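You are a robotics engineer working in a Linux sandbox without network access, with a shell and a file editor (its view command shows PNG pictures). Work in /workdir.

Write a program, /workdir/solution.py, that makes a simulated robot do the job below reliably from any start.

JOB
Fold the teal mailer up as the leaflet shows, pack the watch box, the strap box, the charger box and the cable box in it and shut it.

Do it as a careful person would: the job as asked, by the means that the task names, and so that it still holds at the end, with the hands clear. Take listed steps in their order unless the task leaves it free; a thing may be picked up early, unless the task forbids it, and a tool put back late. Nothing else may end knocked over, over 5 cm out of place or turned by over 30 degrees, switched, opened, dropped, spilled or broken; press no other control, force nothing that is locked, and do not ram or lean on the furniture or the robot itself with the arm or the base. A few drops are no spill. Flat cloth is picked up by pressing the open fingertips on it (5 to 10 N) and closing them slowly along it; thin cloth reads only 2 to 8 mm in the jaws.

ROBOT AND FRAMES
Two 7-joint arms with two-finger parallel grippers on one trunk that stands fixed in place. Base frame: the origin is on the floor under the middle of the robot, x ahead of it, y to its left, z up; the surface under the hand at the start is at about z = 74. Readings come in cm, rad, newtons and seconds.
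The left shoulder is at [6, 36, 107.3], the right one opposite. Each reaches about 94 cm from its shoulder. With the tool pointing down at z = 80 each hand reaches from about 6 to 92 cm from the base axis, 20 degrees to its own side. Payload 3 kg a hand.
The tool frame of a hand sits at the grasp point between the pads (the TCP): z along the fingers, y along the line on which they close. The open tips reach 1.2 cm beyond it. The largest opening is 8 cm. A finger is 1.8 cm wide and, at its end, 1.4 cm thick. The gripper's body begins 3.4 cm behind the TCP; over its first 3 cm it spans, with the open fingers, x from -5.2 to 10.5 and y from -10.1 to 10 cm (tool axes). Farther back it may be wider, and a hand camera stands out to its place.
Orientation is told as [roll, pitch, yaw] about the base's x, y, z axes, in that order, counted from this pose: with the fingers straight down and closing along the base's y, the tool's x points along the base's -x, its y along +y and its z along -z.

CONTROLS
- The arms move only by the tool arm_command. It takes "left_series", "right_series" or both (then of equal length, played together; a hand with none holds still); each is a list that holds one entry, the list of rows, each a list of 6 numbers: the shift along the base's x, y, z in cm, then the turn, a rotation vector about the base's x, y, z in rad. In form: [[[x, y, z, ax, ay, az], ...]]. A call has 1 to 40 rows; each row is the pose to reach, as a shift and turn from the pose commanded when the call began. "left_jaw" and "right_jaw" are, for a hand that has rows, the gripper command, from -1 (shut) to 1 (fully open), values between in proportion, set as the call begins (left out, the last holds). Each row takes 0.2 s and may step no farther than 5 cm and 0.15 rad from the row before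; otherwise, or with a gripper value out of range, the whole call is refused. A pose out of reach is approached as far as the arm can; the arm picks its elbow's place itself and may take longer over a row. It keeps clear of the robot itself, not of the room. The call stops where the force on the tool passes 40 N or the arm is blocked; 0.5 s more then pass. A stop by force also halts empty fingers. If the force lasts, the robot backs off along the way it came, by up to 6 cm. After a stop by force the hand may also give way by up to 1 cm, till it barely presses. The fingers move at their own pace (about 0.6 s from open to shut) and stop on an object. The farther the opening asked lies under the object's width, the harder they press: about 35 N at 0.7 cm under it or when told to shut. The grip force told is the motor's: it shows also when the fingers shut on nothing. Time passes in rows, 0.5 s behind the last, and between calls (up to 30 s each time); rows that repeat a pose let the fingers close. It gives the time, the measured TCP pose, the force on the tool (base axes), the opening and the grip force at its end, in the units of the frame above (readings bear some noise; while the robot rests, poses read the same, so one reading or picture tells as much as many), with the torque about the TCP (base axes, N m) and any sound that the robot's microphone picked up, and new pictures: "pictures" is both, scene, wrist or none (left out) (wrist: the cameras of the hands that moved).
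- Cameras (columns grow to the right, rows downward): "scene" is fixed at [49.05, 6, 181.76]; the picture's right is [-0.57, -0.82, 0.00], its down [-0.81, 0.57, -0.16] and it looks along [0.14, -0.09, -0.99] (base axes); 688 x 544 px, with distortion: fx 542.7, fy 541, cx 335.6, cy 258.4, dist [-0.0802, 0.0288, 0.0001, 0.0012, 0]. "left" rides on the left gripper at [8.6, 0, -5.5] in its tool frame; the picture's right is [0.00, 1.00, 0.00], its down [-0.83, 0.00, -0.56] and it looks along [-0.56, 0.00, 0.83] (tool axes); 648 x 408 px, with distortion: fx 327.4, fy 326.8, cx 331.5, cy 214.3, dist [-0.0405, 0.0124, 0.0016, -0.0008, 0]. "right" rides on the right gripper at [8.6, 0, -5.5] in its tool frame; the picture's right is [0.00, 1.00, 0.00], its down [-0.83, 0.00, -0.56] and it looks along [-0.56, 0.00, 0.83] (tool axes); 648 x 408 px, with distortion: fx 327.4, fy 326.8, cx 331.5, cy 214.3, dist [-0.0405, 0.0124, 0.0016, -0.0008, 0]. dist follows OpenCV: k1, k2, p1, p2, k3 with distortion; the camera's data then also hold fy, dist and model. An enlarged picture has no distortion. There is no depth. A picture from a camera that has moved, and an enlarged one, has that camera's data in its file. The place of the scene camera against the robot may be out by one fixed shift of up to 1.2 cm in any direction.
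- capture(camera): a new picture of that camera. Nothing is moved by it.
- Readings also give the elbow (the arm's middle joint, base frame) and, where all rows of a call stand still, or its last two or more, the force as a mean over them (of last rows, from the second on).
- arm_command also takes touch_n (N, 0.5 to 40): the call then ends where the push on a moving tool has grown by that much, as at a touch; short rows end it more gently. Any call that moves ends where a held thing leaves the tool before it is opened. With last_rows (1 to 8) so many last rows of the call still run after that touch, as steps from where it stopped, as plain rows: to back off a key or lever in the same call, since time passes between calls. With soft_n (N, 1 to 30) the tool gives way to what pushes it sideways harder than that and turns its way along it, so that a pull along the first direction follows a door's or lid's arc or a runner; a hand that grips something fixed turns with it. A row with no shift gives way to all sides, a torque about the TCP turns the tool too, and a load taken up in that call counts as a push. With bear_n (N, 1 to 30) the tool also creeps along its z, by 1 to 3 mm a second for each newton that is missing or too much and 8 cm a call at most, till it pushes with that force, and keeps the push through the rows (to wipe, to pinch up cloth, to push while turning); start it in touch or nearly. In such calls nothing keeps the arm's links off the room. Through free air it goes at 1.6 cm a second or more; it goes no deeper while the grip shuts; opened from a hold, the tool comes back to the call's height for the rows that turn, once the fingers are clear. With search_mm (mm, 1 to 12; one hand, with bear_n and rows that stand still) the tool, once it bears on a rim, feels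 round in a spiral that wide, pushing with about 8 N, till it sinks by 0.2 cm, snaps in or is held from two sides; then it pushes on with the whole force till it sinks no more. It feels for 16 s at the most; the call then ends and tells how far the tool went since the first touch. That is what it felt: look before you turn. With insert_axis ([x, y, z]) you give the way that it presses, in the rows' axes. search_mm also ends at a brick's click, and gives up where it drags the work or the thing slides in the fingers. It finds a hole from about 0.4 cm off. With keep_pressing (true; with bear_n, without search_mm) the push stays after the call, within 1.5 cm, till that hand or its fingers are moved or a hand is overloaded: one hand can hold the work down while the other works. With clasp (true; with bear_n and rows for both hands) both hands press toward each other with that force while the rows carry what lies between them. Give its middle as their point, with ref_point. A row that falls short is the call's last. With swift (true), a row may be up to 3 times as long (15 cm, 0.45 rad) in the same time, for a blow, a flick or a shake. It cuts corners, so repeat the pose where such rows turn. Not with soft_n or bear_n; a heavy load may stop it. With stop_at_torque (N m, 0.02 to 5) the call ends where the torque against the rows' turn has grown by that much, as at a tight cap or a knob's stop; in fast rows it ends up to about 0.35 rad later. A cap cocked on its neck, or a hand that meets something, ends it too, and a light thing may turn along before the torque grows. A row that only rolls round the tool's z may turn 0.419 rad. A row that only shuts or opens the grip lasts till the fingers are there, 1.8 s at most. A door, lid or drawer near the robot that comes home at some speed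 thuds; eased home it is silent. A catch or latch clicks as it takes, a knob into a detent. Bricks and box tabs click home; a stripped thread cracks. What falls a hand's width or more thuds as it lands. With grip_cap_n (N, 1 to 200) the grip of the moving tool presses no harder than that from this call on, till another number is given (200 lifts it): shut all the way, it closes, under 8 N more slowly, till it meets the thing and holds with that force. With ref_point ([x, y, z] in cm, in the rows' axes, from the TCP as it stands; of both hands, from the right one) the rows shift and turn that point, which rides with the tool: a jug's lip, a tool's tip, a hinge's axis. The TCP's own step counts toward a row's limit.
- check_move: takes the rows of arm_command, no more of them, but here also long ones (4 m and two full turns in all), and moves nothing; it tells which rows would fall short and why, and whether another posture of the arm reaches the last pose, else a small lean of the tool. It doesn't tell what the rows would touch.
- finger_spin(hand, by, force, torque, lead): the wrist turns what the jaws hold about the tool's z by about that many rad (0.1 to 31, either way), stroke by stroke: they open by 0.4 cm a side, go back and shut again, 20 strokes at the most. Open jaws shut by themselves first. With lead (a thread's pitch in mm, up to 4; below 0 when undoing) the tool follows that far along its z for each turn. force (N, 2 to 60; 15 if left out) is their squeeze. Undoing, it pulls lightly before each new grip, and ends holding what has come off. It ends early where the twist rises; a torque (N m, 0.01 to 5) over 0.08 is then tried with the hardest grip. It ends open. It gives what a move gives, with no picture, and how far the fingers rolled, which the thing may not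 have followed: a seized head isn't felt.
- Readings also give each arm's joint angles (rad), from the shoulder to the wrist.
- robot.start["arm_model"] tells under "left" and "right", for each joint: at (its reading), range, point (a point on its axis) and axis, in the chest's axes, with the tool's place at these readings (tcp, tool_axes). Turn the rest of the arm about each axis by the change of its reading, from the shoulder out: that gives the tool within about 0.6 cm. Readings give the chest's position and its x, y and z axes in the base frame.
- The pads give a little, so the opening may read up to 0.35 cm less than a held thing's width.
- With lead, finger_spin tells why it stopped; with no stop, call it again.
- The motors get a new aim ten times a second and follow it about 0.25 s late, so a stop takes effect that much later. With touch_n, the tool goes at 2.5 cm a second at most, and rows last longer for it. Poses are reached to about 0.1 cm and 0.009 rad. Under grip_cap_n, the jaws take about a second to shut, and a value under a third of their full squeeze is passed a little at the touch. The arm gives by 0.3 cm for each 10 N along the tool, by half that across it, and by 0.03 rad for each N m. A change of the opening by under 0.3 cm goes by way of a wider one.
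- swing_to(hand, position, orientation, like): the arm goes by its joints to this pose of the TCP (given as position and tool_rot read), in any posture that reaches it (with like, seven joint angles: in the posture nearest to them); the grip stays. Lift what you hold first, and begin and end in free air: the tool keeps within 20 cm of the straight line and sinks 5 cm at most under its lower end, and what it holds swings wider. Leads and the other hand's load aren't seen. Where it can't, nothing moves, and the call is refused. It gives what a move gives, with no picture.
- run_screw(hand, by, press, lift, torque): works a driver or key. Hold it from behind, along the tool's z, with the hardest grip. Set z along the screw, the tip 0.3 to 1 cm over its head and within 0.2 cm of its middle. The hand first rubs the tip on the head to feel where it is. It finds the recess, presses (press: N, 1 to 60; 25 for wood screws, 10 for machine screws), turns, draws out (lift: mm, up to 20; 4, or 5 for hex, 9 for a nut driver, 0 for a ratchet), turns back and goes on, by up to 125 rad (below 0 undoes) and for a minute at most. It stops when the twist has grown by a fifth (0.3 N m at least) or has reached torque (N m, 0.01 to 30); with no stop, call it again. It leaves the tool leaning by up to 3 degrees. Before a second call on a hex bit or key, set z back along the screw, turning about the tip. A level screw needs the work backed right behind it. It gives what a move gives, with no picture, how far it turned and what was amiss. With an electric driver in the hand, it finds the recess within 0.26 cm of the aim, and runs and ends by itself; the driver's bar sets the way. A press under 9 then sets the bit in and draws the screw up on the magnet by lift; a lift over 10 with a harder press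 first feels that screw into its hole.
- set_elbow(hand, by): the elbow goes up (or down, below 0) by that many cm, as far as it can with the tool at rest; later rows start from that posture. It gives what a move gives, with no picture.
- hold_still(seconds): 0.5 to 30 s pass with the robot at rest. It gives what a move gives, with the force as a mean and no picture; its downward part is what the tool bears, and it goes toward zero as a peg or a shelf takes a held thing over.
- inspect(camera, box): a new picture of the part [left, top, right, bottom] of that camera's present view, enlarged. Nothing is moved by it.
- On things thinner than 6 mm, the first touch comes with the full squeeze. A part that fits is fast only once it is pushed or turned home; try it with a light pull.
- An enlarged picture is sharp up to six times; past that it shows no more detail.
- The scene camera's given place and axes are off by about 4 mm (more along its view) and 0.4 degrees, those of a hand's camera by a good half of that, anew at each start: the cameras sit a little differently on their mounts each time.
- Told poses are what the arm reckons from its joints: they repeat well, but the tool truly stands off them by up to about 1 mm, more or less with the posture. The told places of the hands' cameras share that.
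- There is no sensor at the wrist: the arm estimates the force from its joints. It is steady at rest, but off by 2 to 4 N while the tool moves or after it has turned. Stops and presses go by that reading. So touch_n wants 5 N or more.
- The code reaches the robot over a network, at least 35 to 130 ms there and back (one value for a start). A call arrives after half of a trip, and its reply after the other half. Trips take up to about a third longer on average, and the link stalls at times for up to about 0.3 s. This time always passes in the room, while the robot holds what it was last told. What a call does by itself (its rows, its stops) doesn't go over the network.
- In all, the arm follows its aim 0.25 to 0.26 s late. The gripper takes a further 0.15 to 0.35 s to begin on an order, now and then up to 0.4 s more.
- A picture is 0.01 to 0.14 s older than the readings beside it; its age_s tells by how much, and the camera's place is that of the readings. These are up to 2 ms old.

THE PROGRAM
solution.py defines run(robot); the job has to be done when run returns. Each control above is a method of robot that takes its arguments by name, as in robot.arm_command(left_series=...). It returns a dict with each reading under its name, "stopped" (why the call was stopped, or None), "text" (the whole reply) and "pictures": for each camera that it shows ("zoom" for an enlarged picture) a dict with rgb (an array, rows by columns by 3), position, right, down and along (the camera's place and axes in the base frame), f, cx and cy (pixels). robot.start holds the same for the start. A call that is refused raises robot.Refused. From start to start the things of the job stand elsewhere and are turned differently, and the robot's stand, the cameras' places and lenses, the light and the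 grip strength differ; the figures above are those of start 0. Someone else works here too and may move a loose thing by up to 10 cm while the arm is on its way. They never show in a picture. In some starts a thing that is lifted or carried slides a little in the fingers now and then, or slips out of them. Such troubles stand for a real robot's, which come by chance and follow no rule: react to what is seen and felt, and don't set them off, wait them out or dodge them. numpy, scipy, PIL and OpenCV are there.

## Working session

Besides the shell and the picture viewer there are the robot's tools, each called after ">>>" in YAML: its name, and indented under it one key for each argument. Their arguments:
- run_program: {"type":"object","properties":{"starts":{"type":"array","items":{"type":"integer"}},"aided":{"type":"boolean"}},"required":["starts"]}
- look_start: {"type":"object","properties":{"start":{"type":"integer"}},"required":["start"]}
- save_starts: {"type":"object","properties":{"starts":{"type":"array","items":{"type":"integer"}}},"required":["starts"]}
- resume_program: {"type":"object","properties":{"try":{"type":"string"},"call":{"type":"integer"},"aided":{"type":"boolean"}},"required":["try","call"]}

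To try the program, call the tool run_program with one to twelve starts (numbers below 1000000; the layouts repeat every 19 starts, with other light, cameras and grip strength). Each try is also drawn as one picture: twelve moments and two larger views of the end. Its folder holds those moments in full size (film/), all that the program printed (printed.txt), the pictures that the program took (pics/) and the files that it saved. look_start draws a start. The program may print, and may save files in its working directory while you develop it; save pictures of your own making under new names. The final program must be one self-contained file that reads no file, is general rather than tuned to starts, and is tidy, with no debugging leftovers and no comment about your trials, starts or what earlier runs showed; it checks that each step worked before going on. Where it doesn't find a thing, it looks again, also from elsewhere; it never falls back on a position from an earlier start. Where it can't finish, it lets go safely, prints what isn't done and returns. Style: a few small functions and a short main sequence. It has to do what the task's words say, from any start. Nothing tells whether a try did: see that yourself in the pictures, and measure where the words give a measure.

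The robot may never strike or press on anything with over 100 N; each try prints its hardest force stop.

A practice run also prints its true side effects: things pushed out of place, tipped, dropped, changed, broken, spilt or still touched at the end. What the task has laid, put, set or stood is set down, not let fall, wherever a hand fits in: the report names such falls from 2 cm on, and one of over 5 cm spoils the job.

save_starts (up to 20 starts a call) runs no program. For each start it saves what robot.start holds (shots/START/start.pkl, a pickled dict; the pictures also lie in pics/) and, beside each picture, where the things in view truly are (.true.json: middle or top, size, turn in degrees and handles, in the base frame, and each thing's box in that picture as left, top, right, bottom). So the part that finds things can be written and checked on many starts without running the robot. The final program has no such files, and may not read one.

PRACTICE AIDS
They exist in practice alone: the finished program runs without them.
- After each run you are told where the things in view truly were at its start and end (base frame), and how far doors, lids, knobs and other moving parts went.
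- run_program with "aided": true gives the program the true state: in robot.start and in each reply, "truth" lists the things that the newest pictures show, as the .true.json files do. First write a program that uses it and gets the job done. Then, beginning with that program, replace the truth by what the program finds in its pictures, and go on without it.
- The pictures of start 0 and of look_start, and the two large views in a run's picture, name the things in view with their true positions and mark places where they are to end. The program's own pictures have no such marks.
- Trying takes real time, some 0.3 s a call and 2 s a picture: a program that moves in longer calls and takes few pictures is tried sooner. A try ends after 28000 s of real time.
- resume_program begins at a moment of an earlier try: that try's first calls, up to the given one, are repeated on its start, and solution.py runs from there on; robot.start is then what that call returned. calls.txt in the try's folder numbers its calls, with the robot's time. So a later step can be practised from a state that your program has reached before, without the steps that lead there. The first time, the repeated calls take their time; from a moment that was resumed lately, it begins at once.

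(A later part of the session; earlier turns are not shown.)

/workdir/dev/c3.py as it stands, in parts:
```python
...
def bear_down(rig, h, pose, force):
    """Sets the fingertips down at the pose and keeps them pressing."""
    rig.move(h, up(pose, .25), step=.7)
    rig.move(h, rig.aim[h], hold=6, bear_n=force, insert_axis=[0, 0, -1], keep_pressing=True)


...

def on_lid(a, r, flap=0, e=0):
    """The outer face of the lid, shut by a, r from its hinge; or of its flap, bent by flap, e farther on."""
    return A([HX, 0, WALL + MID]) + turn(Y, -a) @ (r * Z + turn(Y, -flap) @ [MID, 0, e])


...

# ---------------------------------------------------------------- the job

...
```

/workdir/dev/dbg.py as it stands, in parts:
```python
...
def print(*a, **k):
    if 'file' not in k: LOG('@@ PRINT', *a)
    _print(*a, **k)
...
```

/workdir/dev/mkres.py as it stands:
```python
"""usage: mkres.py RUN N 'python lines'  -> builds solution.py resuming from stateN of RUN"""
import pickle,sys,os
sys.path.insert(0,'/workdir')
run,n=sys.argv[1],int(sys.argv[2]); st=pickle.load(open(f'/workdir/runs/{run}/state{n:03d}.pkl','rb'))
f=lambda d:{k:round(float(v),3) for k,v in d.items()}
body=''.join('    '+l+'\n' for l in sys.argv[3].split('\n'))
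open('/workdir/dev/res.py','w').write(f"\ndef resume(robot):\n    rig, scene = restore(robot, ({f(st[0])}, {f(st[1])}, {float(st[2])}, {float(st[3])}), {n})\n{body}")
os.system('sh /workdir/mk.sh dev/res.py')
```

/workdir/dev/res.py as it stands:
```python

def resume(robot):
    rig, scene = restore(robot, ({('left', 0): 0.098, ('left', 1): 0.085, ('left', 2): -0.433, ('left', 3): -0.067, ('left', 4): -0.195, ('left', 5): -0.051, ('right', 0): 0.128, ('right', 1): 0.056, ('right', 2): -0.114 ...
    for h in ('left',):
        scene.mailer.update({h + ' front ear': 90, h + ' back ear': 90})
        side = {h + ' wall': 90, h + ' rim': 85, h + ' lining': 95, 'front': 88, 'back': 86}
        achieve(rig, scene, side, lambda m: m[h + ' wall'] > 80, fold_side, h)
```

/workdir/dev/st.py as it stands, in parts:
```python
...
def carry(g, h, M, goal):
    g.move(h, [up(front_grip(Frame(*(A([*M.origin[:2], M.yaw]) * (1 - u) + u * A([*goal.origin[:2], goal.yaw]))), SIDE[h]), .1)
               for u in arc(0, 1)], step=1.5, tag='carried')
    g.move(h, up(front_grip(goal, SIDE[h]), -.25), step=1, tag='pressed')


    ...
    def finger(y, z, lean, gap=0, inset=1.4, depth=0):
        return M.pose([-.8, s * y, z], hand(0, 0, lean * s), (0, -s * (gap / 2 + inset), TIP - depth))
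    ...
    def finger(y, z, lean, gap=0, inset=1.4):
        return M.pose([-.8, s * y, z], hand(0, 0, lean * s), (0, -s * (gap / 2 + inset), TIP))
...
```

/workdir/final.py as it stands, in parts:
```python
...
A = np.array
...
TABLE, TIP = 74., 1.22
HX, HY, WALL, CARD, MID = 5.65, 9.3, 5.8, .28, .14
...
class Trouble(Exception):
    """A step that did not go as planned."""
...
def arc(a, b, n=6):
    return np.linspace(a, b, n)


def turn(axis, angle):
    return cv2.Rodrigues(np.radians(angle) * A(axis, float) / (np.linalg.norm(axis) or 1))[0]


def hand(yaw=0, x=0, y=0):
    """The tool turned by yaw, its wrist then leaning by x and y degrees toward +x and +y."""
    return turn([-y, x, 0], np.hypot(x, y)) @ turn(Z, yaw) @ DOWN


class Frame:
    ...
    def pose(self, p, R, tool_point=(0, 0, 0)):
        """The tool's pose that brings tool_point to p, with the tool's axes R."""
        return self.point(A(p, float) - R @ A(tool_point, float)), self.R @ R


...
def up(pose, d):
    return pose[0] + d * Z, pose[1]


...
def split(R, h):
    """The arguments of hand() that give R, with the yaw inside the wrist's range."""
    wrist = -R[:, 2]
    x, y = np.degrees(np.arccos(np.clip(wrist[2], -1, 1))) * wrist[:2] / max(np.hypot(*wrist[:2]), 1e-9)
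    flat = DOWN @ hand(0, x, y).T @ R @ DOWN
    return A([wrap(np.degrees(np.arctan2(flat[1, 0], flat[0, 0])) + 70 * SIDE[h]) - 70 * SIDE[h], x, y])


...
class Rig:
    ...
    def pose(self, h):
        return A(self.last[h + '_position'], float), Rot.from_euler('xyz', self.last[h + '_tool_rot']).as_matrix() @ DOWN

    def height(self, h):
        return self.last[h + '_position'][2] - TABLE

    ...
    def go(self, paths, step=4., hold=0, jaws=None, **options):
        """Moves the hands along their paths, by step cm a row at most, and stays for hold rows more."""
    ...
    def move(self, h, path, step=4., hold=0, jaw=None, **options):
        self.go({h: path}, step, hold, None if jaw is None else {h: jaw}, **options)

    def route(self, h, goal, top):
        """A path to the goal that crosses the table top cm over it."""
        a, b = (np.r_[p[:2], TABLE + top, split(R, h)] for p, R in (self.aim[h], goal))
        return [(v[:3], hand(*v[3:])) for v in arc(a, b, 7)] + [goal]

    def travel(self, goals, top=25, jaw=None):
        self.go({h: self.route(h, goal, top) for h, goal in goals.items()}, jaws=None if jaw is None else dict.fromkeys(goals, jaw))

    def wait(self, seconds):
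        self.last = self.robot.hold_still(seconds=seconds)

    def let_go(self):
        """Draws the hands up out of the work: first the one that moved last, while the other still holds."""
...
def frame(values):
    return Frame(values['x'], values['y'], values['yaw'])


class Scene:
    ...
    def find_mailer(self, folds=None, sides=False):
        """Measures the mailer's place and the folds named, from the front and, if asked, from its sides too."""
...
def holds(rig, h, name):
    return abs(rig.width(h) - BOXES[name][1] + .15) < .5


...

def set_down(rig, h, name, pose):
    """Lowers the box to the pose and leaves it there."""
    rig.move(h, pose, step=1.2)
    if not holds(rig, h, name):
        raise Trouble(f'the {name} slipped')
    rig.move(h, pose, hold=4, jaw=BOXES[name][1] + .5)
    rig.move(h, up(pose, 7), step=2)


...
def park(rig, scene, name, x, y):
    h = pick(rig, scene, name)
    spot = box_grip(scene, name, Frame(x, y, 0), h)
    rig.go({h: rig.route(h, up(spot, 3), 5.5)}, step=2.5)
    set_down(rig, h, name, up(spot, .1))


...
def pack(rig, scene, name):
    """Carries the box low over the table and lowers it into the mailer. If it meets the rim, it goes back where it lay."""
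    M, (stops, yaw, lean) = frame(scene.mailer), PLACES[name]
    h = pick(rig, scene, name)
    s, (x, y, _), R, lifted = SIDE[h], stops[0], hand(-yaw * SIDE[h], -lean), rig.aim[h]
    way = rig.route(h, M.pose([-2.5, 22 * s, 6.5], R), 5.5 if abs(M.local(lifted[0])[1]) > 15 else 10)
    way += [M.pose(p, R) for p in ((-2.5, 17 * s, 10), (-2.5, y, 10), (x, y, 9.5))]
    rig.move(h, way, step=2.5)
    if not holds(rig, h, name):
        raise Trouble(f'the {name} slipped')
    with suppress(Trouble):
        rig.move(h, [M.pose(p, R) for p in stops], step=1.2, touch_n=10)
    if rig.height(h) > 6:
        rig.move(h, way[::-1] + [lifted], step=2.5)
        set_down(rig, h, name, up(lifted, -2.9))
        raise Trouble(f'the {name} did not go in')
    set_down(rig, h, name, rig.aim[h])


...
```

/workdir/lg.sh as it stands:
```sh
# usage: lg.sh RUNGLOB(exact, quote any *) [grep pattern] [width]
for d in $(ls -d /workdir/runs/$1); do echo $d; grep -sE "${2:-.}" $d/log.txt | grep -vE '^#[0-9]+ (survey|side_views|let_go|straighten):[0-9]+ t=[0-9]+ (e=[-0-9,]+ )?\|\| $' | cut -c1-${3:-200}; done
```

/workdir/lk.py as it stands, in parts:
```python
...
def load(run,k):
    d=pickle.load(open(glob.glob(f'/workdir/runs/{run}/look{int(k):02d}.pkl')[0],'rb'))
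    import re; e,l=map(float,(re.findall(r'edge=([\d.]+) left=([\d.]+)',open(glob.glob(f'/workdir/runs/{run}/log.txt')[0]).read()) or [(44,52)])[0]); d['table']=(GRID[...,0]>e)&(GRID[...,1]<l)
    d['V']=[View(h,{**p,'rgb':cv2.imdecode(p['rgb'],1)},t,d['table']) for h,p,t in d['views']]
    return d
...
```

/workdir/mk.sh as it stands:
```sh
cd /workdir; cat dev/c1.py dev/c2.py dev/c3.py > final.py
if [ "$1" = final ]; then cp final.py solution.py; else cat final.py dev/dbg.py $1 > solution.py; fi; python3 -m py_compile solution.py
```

```bash
cd /workdir
python3 - <<'E'
s=open('dev/c3.py').read()
a=s.index('def on_lid('); b=s.index('# ---------------------------------------------------------------- the job')
new='''def on_lid(a, r, flap=0, e=0, off=0):
    """The outer face of the lid, shut by a, r from its hinge; or of its flap, bent by flap, e farther on."""
    return A([HX, 0, WALL + MID]) + turn(Y, -a) @ (r * Z + turn(Y, -flap) @ [MID + off, 0, e])


def hold_side(rig, M):
    """Holds the mailer down by its left rim, with a hand that lies flat and so stays clear of the lid."""
    hold = M.pose([0, 9.05, 6.1], hand(90, 0, 74), (-.9, 0, TIP))
    rig.travel({'left': (hold[0] + M.R @ [0, 4, 3], hold[1])}, jaw=6)
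    rig.move('left', up(hold, 1.2), step=1.2)
    bear_down(rig, 'left', hold, 16)


def bend_flap(rig, scene):
    """Pushes a lid that has sprung half open back by the edge of its flap, which bends the flap again."""
    M, lid, flap = frame(scene.mailer), scene.mailer['lid'], scene.mailer['flap']

    def push(u, gap=0):
        return M.pose(on_lid(lid + u * (12 - lid), 10.9, flap + u * (115 - flap), 5.23) + [-gap, 2, 0], hand(180), (.9, 0, TIP - 1.6))

    hold_side(rig, M)
    rig.travel({'right': push(0, 2)}, jaw=0)
    rig.move('right', [push(u) for u in arc(0, 1)], step=1)
    rig.wait(4)
    rig.move('right', [push(u) for u in arc(.8, .4, 3)] + [push(.4, 4)], step=1)
    rig.let_go()
    scene.find_mailer({'lid': 30, 'flap': 65}, sides=True)


def tuck_flap(rig, M, lid, flap):
    """Leads the lid over from these angles by a finger on its flap, and tucks that behind the front wall."""
    def tuck(a, off=0):
        bend = np.interp(a, [*np.interp([0, .14, .38, .62], [0, 1], [lid, 50]), 64, 72], [flap, 80, 106, 122, 122, 113])
        outer = 1.4 * (a + bend < 90)
        R = hand(90, -np.interp(a, [-55, -25, 50, 72], [14, 0, 0, 19]))
        return M.pose(on_lid(a, 10.9, bend, 2.5 + outer, off), R, (0, 2.2 + outer, TIP))

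    rig.travel({'right': tuck(lid, 2.5)}, top=24, jaw=4.4)
    rig.move('right', [tuck(a) for a in arc(lid, 50, 12)], step=1.5)
    rig.move('right', [tuck(a) for a in (54, 59, 64, 68, 72)], step=1)


def shut_lid(rig, scene):
    """Tucks the flap in, unless it is in already, and presses the lid home with the rear finger."""
    if 40 < scene.mailer['lid'] < 62:
        bend_flap(rig, scene)
    M, lid, flap = frame(scene.mailer), scene.mailer['lid'], scene.mailer['flap']
    press = [M.pose(on_lid(a, 8.8), hand(90), (0, -2.2, TIP)) for a in arc(76, 95, 4)]
    hold_side(rig, M)
    if lid < 62:
        tuck_flap(rig, M, *((-55, 59) if lid < -45 else (min(lid, 45), flap)))
    else:
        rig.travel({'right': up(press[0], 4)}, jaw=4.4)
    rig.move('right', press, step=.8)
    rig.wait(5)
    rig.move('right', up(rig.aim['right'], 8), step=1)


'''
open('dev/c3.py','w').write(s[:a]+new+s[b:])
E
python3 dev/mkres.py 065_start216 365 "achieve(rig, scene, {'lid': 90, 'flap': 90, 'back': 90, 'front': 90}, lambda m: m['lid'] > 82, shut_lid)"; cat dev/res.py | cut -c1-600
```

```text
def resume(robot):
    rig, scene = restore(robot, ({('left', 0): 0.078, ('left', 1): 0.057, ('left', 2): -0.114, ('left', 3): 0.056, ('left', 4): -0.034, ('left', 5): 0.012, ('right', 0): 0.141, ('right', 1): 0.255, ('right', 2): 0.316, ('right', 3): -0.219, ('right', 4): 0.122, ('right', 5): 0.271, 'x': 59.121, 'y': 0.109, 'yaw': -0.373, 'tilt': 1.245, 'back': 91.804, 'front': 94.652, 'lid': 48.692, 'right front ear': 90.0, 'right back ear': 90.0, 'left front ear': 90.0, 'left back ear': 90.0, 'left wall': 91.029, 'left rim': 83.812, 'left lining': 94.94, 'right wall': 91.843, 'right rim': 83.875, 'right linin
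    achieve(rig, scene, {'lid': 90, 'flap': 90, 'back': 90, 'front': 90}, lambda m: m['lid'] > 82, shut_lid)
```

>>> resume_program:
  try: "065_start216"
  call: 365
  aided: true

```text
start 216: the program ran to its end; ended at 969 s after 35 calls; force stops 0; side effects: none; picture: runs/066_start216/film.png
truly, at the start (base frame, cm): teal mailer middle [60.5, -2.0, 74.1], turned -90.0 degrees; watch box middle [71.3, 37.6, 74.9], turned -13.0 degrees; teal mailer inside top [60.9, -2.0, 74.3], turned -90.0 degrees; strap box middle [61.7, 29.5, 74.8], turned -75.0 degrees; charger box middle [54.2, -35.3, 74.9], turned 171.0 degrees; cable box middle [61.4, -28.6, 74.8], turned 145.0 degrees; teal mailer right inner wall middle [60.5, -20.6, 74.1], turned to 0.0 degrees (shut 90.0, open 0.0); teal mailer right wall top middle [60.5, -17.5, 74.1], turned to 0.0 degrees (shut 90.0, open 0.0); teal mailer left inner wall middle [60.5, 16.7, 74.1], turned to 0.0 degrees (shut 90.0, open 0.0); teal mailer left wall top middle [60.5, 13.5, 74.1], turned to 0.0 degrees (shut 90.0, open 0.0); teal mailer right front ear middle [52.1, -13.5, 74.1], turned to -0.0 degrees (shut 90.0, open 0.0); teal mailer right outer wall middle [60.5, -14.2, 74.1], turned to -0.0 degrees (shut 90.0, open 0.0); teal mailer left front ear middle [52.1, 9.5, 74.1], turned to -0.0 degrees (shut 90.0, open 0.0); teal mailer left outer wall middle [60.5, 10.3, 74.1], turned to -0.0 degrees (shut 90.0, open 0.0); teal mailer right back ear middle [68.9, -13.5, 74.1], turned to 0.0 degrees (shut 90.0, open 0.0); teal mailer left back ear middle [68.9, 9.5, 74.1], turned to 0.0 degrees (shut 90.0, open 0.0)
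truly, at the end (base frame, cm): 
truly, parts that move: teal mailer right inner wall turns from 90 (shut) to 0 (open) degrees: 0 at the start, 0 to 108.9 on the way, 90.6 at the end; teal mailer right wall top turns from 90 (shut) to 0 (open) degrees: 0 at the start, -0.1 to 91.6 on the way, 88.7 at the end; teal mailer left inner wall turns from 90 (shut) to 0 (open) degrees: 0 at the start, 0 to 109.4 on the way, 91.3 at the end; teal mailer left wall top turns from 90 (shut) to 0 (open) degrees: 0 at the start, -0.5 to 89 on the way, 88 at the end; teal mailer right front ear turns from 90 (shut) to 0 (open) degrees: -0 at the start, -6.9 to 146.4 on the way, 89.5 at the end; teal mailer right outer wall turns from 90 (shut) to 0 (open) degrees: -0 at the start, -0 to 90.4 on the way, 89.5 at the end; teal mailer left front ear turns from 90 (shut) to 0 (open) degrees: -0 at the start, -6.9 to 144.3 on the way, 89.5 at the end; teal mailer left outer wall turns from 90 (shut) to 0 (open) degrees: -0 at the start, -0.7 to 90.5 on the way, 89.5 at the end
```

```bash
cd /workdir; sh lg.sh 066_start216 . 240 2>/dev/null
```

```text
/workdir/runs/066_start216
start teal=(59.1,0.1,z0.1,0) watch=(62.1,0.0,z1.2,-90) strap=(62.2,-0.1,z2.9,-93) charger=(57.1,2.9,z1.2,179) cable=(57.2,-2.9,z1.1,179) tuck=48 RlidW=94 LlidW=96 
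#366 hold_side:1006 t=883 L p=[0.14,14.04,10.24] F=[1,-3,4] w=5.99 || Ltop=88 Lout=90 Lin=91 LbE=90 LfE=90 lid=49 b=91 f=91 
#367 hold_side:1007 t=884 L p=[0.1,10.01,8.43] F=[1,-4,3] w=5.99 || 
#368 bear_down:734 t=886 L p=[0.13,10.02,7.51] F=[2,-3,3] w=5.99 || 
#369 bear_down:735 t=887 L p=[0.15,9.93,7.31] F=[1,-3,16] w=6.02 || 
#370 bend_flap:1019 t=895 R p=[-10.62,2.09,12.42] F=[-2,4,-2] || 
#371 bend_flap:1020 t=898 R p=[-1.8,2.05,13.24] F=[-5,5,-2] || tuck=110 lid=20 
#372 bend_flap:1021 t=902 || 
#373 bend_flap:1022 t=905 R p=[-10.37,2.11,13.13] F=[-1,4,-4] || tuck=63 lid=42 b=84 
#376 side_views:464 t=917 || Rtop=89 RbE=89 Rout=90 
@@ look1 #382 (59.3,0.1,-0.3) err=(0.23,0.01,-0.3) lid=30 flap=69 miss=0.02 0.9s
#383 hold_side:1006 t=930 L p=[0.33,14.01,10.27] F=[3,-4,1] w=5.99 || 
#384 hold_side:1007 t=932 L p=[0.25,9.98,8.46] F=[3,-4,3] w=5.99 || 
#385 bear_down:734 t=932 L p=[0.25,9.99,7.56] F=[3,-3,3] w=5.99 || 
#386 bear_down:735 t=934 L p=[0.28,9.95,7.35] F=[0,-2,17] w=5.99 || 
#387 tuck_flap:1035 t=940 R p=[-0.41,0.08,18.67] F=[-1,3,-1] w=4.4 || 
#388 tuck_flap:1036 t=941 R p=[-1.08,0.08,11.72] F=[-6,2,1] w=4.46 || tuck=110 lid=60 
#389 tuck_flap:1037 t=943 R p=[-3.14,0.08,8.58] F=[-6,3,0] w=4.43 || tuck=96 lid=82 
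#390 shut_lid:1051 t=945 R p=[-5.36,0.08,6.86] F=[-4,2,7] w=4.35 || tuck=81 lid=98 RfE=90 
#391 shut_lid:1052 t=951 || 
#392 shut_lid:1053 t=953 R p=[-5.35,0.02,14.47] F=[-2,2,-3] w=4.4 || 
#395 side_views:464 t=965 || Rin=91 
@@ look2 #400 (59.4,0.1,0.0) err=(0.10,-0.00,0.0) lid=91 flap=90 back=86 front=94 miss=0.02 1.4s
@@ END real 172s {'teal': [59.3, 0.1, 74.1, 0.0, 0.0], 'watch': [62.3, 0.0, 75.2, -90.0, 0.0], 'strap': [62.4, -0.1, 76.9, -92.0, 0.0], 'charger': [57.3, 2.9, 75.2, 180.0, 0.0], 'cable': [57.4, -2.9, 75.1, 180.0, 0.0], 'tuck': 81, 'RlidW': 
```

View /workdir/runs/066_start216/film.png

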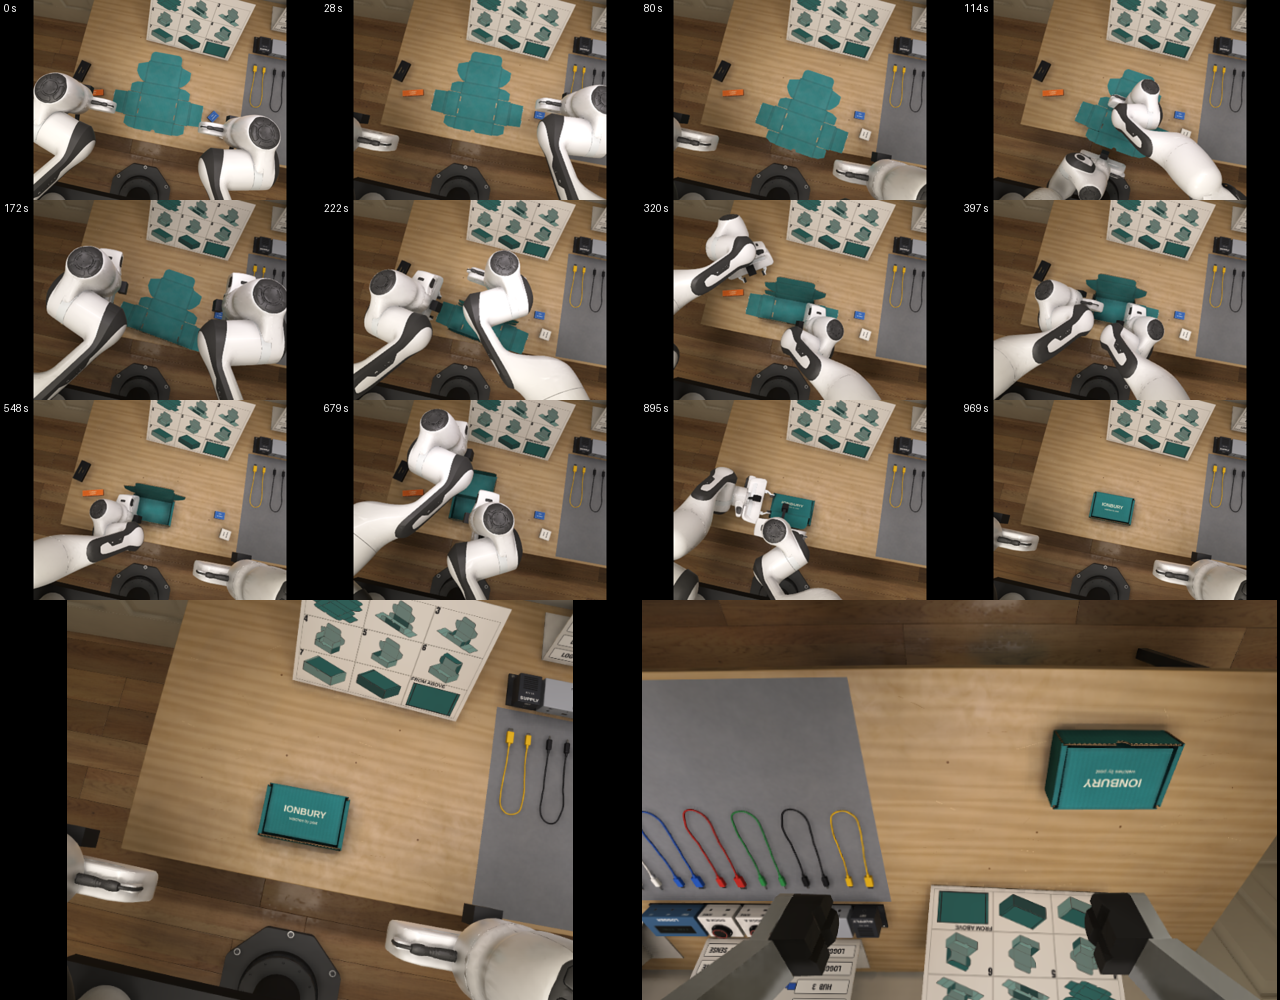

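```bash
cd /workdir
python3 - <<'E'
import re,ast
s=open('final.py').read()
t=ast.parse(s)
names=[n.name for n in ast.walk(t) if isinstance(n,(ast.FunctionDef,ast.ClassDef))]
for n in set(names):
    c=len(re.findall(r'\b'+n+r'\b',s))
    if c<2: print('unused',n)
for n in t.body:
    if isinstance(n,ast.Assign):
        for x in ast.walk(n.targets[0]):
            if isinstance(x,ast.Name) and len(re.findall(r'\b'+x.id+r'\b',s))<2: print('unused const',x.id)
print(max(len(l) for l in s.split('\n')), len(s.split('\n')))
E
python3 -m pyflakes final.py 2>&1 | head
```

```text
unused run
146 1117
python3.13: No module named pyflakes
```

```bash
cd /workdir; python3 - <<'E'
s=open('dev/c3.py').read()
s=s.replace('''def set_down(rig, h, name, pose):
''','''def carry(rig, h, name, path):
    """Takes the box along the path. Where the way is barred, it is lowered until it rests on something."""
    try:
        rig.move(h, path, step=2.5)
    except Trouble:
        rig.move(h, up(rig.aim[h], 2 - rig.height(h)), step=1.2, touch_n=10)
        raise
    if not holds(rig, h, name):
        raise Trouble(f'the {name} slipped')


def set_down(rig, h, name, pose):
''')
s=s.replace('''    rig.go({h: rig.route(h, up(spot, 3), 5.5)}, step=2.5)
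''','''    carry(rig, h, name, rig.route(h, up(spot, 3), 5.5))
''')
s=s.replace('''    rig.move(h, way, step=2.5)
    if not holds(rig, h, name):
        raise Trouble(f'the {name} slipped')
''','''    carry(rig, h, name, way)
''')
s=s.replace('''        rig.move(h, way[::-1] + [lifted], step=2.5)
''','''        carry(rig, h, name, way[::-1] + [lifted])
''')
open('dev/c3.py','w').write(s)
E
sh mk.sh; diff dev/good_065.py final.py | head -150; ls shots | head -3; python3 - <<'E'
import json,glob
f=sorted(glob.glob('/workdir/shots/*/pics/*scene*.true.json'))[0]
d=json.load(open(f))
for x in (d if isinstance(d,list) else d.get('things',d)):
    if 'inside' in str(x.get('name','')) or x.get('name')=='teal mailer': print(x)
E
```

```text
567a568,578
> def carry(rig, h, name, path):
>     """Takes the box along the path. Where the way is barred, it is lowered until it rests on something."""
>     try:
>         rig.move(h, path, step=2.5)
>     except Trouble:
>         rig.move(h, up(rig.aim[h], 2 - rig.height(h)), step=1.2, touch_n=10)
>         raise
>     if not holds(rig, h, name):
>         raise Trouble(f'the {name} slipped')
> 
> 
595c606
<     rig.go({h: rig.route(h, up(spot, 3), 5.5)}, step=2.5)
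---
>     carry(rig, h, name, rig.route(h, up(spot, 3), 5.5))
613,615c624
<     rig.move(h, way, step=2.5)
<     if not holds(rig, h, name):
<         raise Trouble(f'the {name} slipped')
---
>     carry(rig, h, name, way)
619c628
<         rig.move(h, way[::-1] + [lifted], step=2.5)
---
>         carry(rig, h, name, way[::-1] + [lifted])
998c1007
< def on_lid(a, r, flap=0, e=0):
---
> def on_lid(a, r, flap=0, e=0, off=0):
1000,1001c1009
<     return A([HX, 0, WALL + MID]) + turn(Y, -a) @ (r * Z + turn(Y, -flap) @ [MID, 0, e])
< 
---
>     return A([HX, 0, WALL + MID]) + turn(Y, -a) @ (r * Z + turn(Y, -flap) @ [MID + off, 0, e])
1003,1014d1010
< def shut_lid(rig, scene):
<     """Leads the lid over by a finger on its flap, tucks that behind the front wall and presses the lid home."""
<     M = frame(scene.mailer)
< 
<     def tuck(a):
<         flap = np.interp(a, [-55, -40, -15, 10, 64, 71], [59, 80, 106, 122, 122, 114])
<         outer = 1.4 * (a + flap < 90)
<         R = hand(90, -np.interp(a, [-55, -25, 50, 71], [14, 0, 0, 20]))
<         return M.pose(on_lid(a, 10.9, flap, 2.5 + outer), R, (0, 2.2 + outer, TIP))
< 
<     def press(a):
<         return M.pose(on_lid(a, 8.8), hand(90), (0, -4, TIP))
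1015a1012,1013
> def hold_side(rig, M):
>     """Holds the mailer down by its left rim, with a hand that lies flat and so stays clear of the lid."""
1020,1024c1018,1060
<     rig.travel({'right': (tuck(-55)[0] + M.R @ [2.5, 0, 0], tuck(-55)[1])}, top=24, jaw=4.4)
<     rig.move('right', [tuck(a) for a in arc(-55, 50, 12)], step=1.5)
<     rig.move('right', [tuck(a) for a in (54, 59, 64, 67, 71)], step=1)
<     rig.move('right', press(68), step=1, jaw=8)
<     rig.move('right', [press(a) for a in arc(74, 95, 4)], step=.8)
---
> 
> 
> def bend_flap(rig, scene):
>     """Pushes a lid that has sprung half open back by the edge of its flap, which bends the flap again."""
>     M, lid, flap = frame(scene.mailer), scene.mailer['lid'], scene.mailer['flap']
> 
>     def push(u, gap=0):
>         return M.pose(on_lid(lid + u * (12 - lid), 10.9, flap + u * (115 - flap), 5.23) + [-gap, 2, 0], hand(180), (.9, 0, TIP - 1.6))
> 
>     hold_side(rig, M)
>     rig.travel({'right': push(0, 2)}, jaw=0)
>     rig.move('right', [push(u) for u in arc(0, 1)], step=1)
>     rig.wait(4)
>     rig.move('right', [push(u) for u in arc(.8, .4, 3)] + [push(.4, 4)], step=1)
>     rig.let_go()
>     scene.find_mailer({'lid': 30, 'flap': 65}, sides=True)
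> 
> 
> def tuck_flap(rig, M, lid, flap):
>     """Leads the lid over from these angles by a finger on its flap, and tucks that behind the front wall."""
>     def tuck(a, off=0):
>         bend = np.interp(a, [*np.interp([0, .14, .38, .62], [0, 1], [lid, 50]), 64, 72], [flap, 80, 106, 122, 122, 113])
>         outer = 1.4 * (a + bend < 90)
>         R = hand(90, -np.interp(a, [-55, -25, 50, 72], [14, 0, 0, 19]))
>         return M.pose(on_lid(a, 10.9, bend, 2.5 + outer, off), R, (0, 2.2 + outer, TIP))
> 
>     rig.travel({'right': tuck(lid, 2.5)}, top=24, jaw=4.4)
>     rig.move('right', [tuck(a) for a in arc(lid, 50, 12)], step=1.5)
>     rig.move('right', [tuck(a) for a in (54, 59, 64, 68, 72)], step=1)
> 
> 
> def shut_lid(rig, scene):
>     """Tucks the flap in, unless it is in already, and presses the lid home with the rear finger."""
>     if 40 < scene.mailer['lid'] < 62:
>         bend_flap(rig, scene)
>     M, lid, flap = frame(scene.mailer), scene.mailer['lid'], scene.mailer['flap']
>     press = [M.pose(on_lid(a, 8.8), hand(90), (0, -2.2, TIP)) for a in arc(76, 95, 4)]
>     hold_side(rig, M)
>     if lid < 62:
>         tuck_flap(rig, M, *((-55, 59) if lid < -45 else (min(lid, 45), flap)))
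>     else:
>         rig.travel({'right': up(press[0], 4)}, jaw=4.4)
>     rig.move('right', press, step=.8)
0
1
10
{'name': 'teal mailer', 'centre': [60.5, 3.0, 74.1], 'size': [18.6, 11.3, 0.3], 'yaw': -90.0, 'tilt': 0, 'foot_top_z': [74.0, 74.3], 'box': [259, 242, 369, 343]}
{'name': 'teal mailer inside', 'top': [60.9, 3.0, 74.3], 'size': [14.2, 8.6], 'yaw': -90.0}
```

```bash
cd /workdir; sh mk.sh final; cp final.py dev/good_067.py; grep -nE "truth|pickle|open\(|DBG" solution.py
```

```text
(no output)
```

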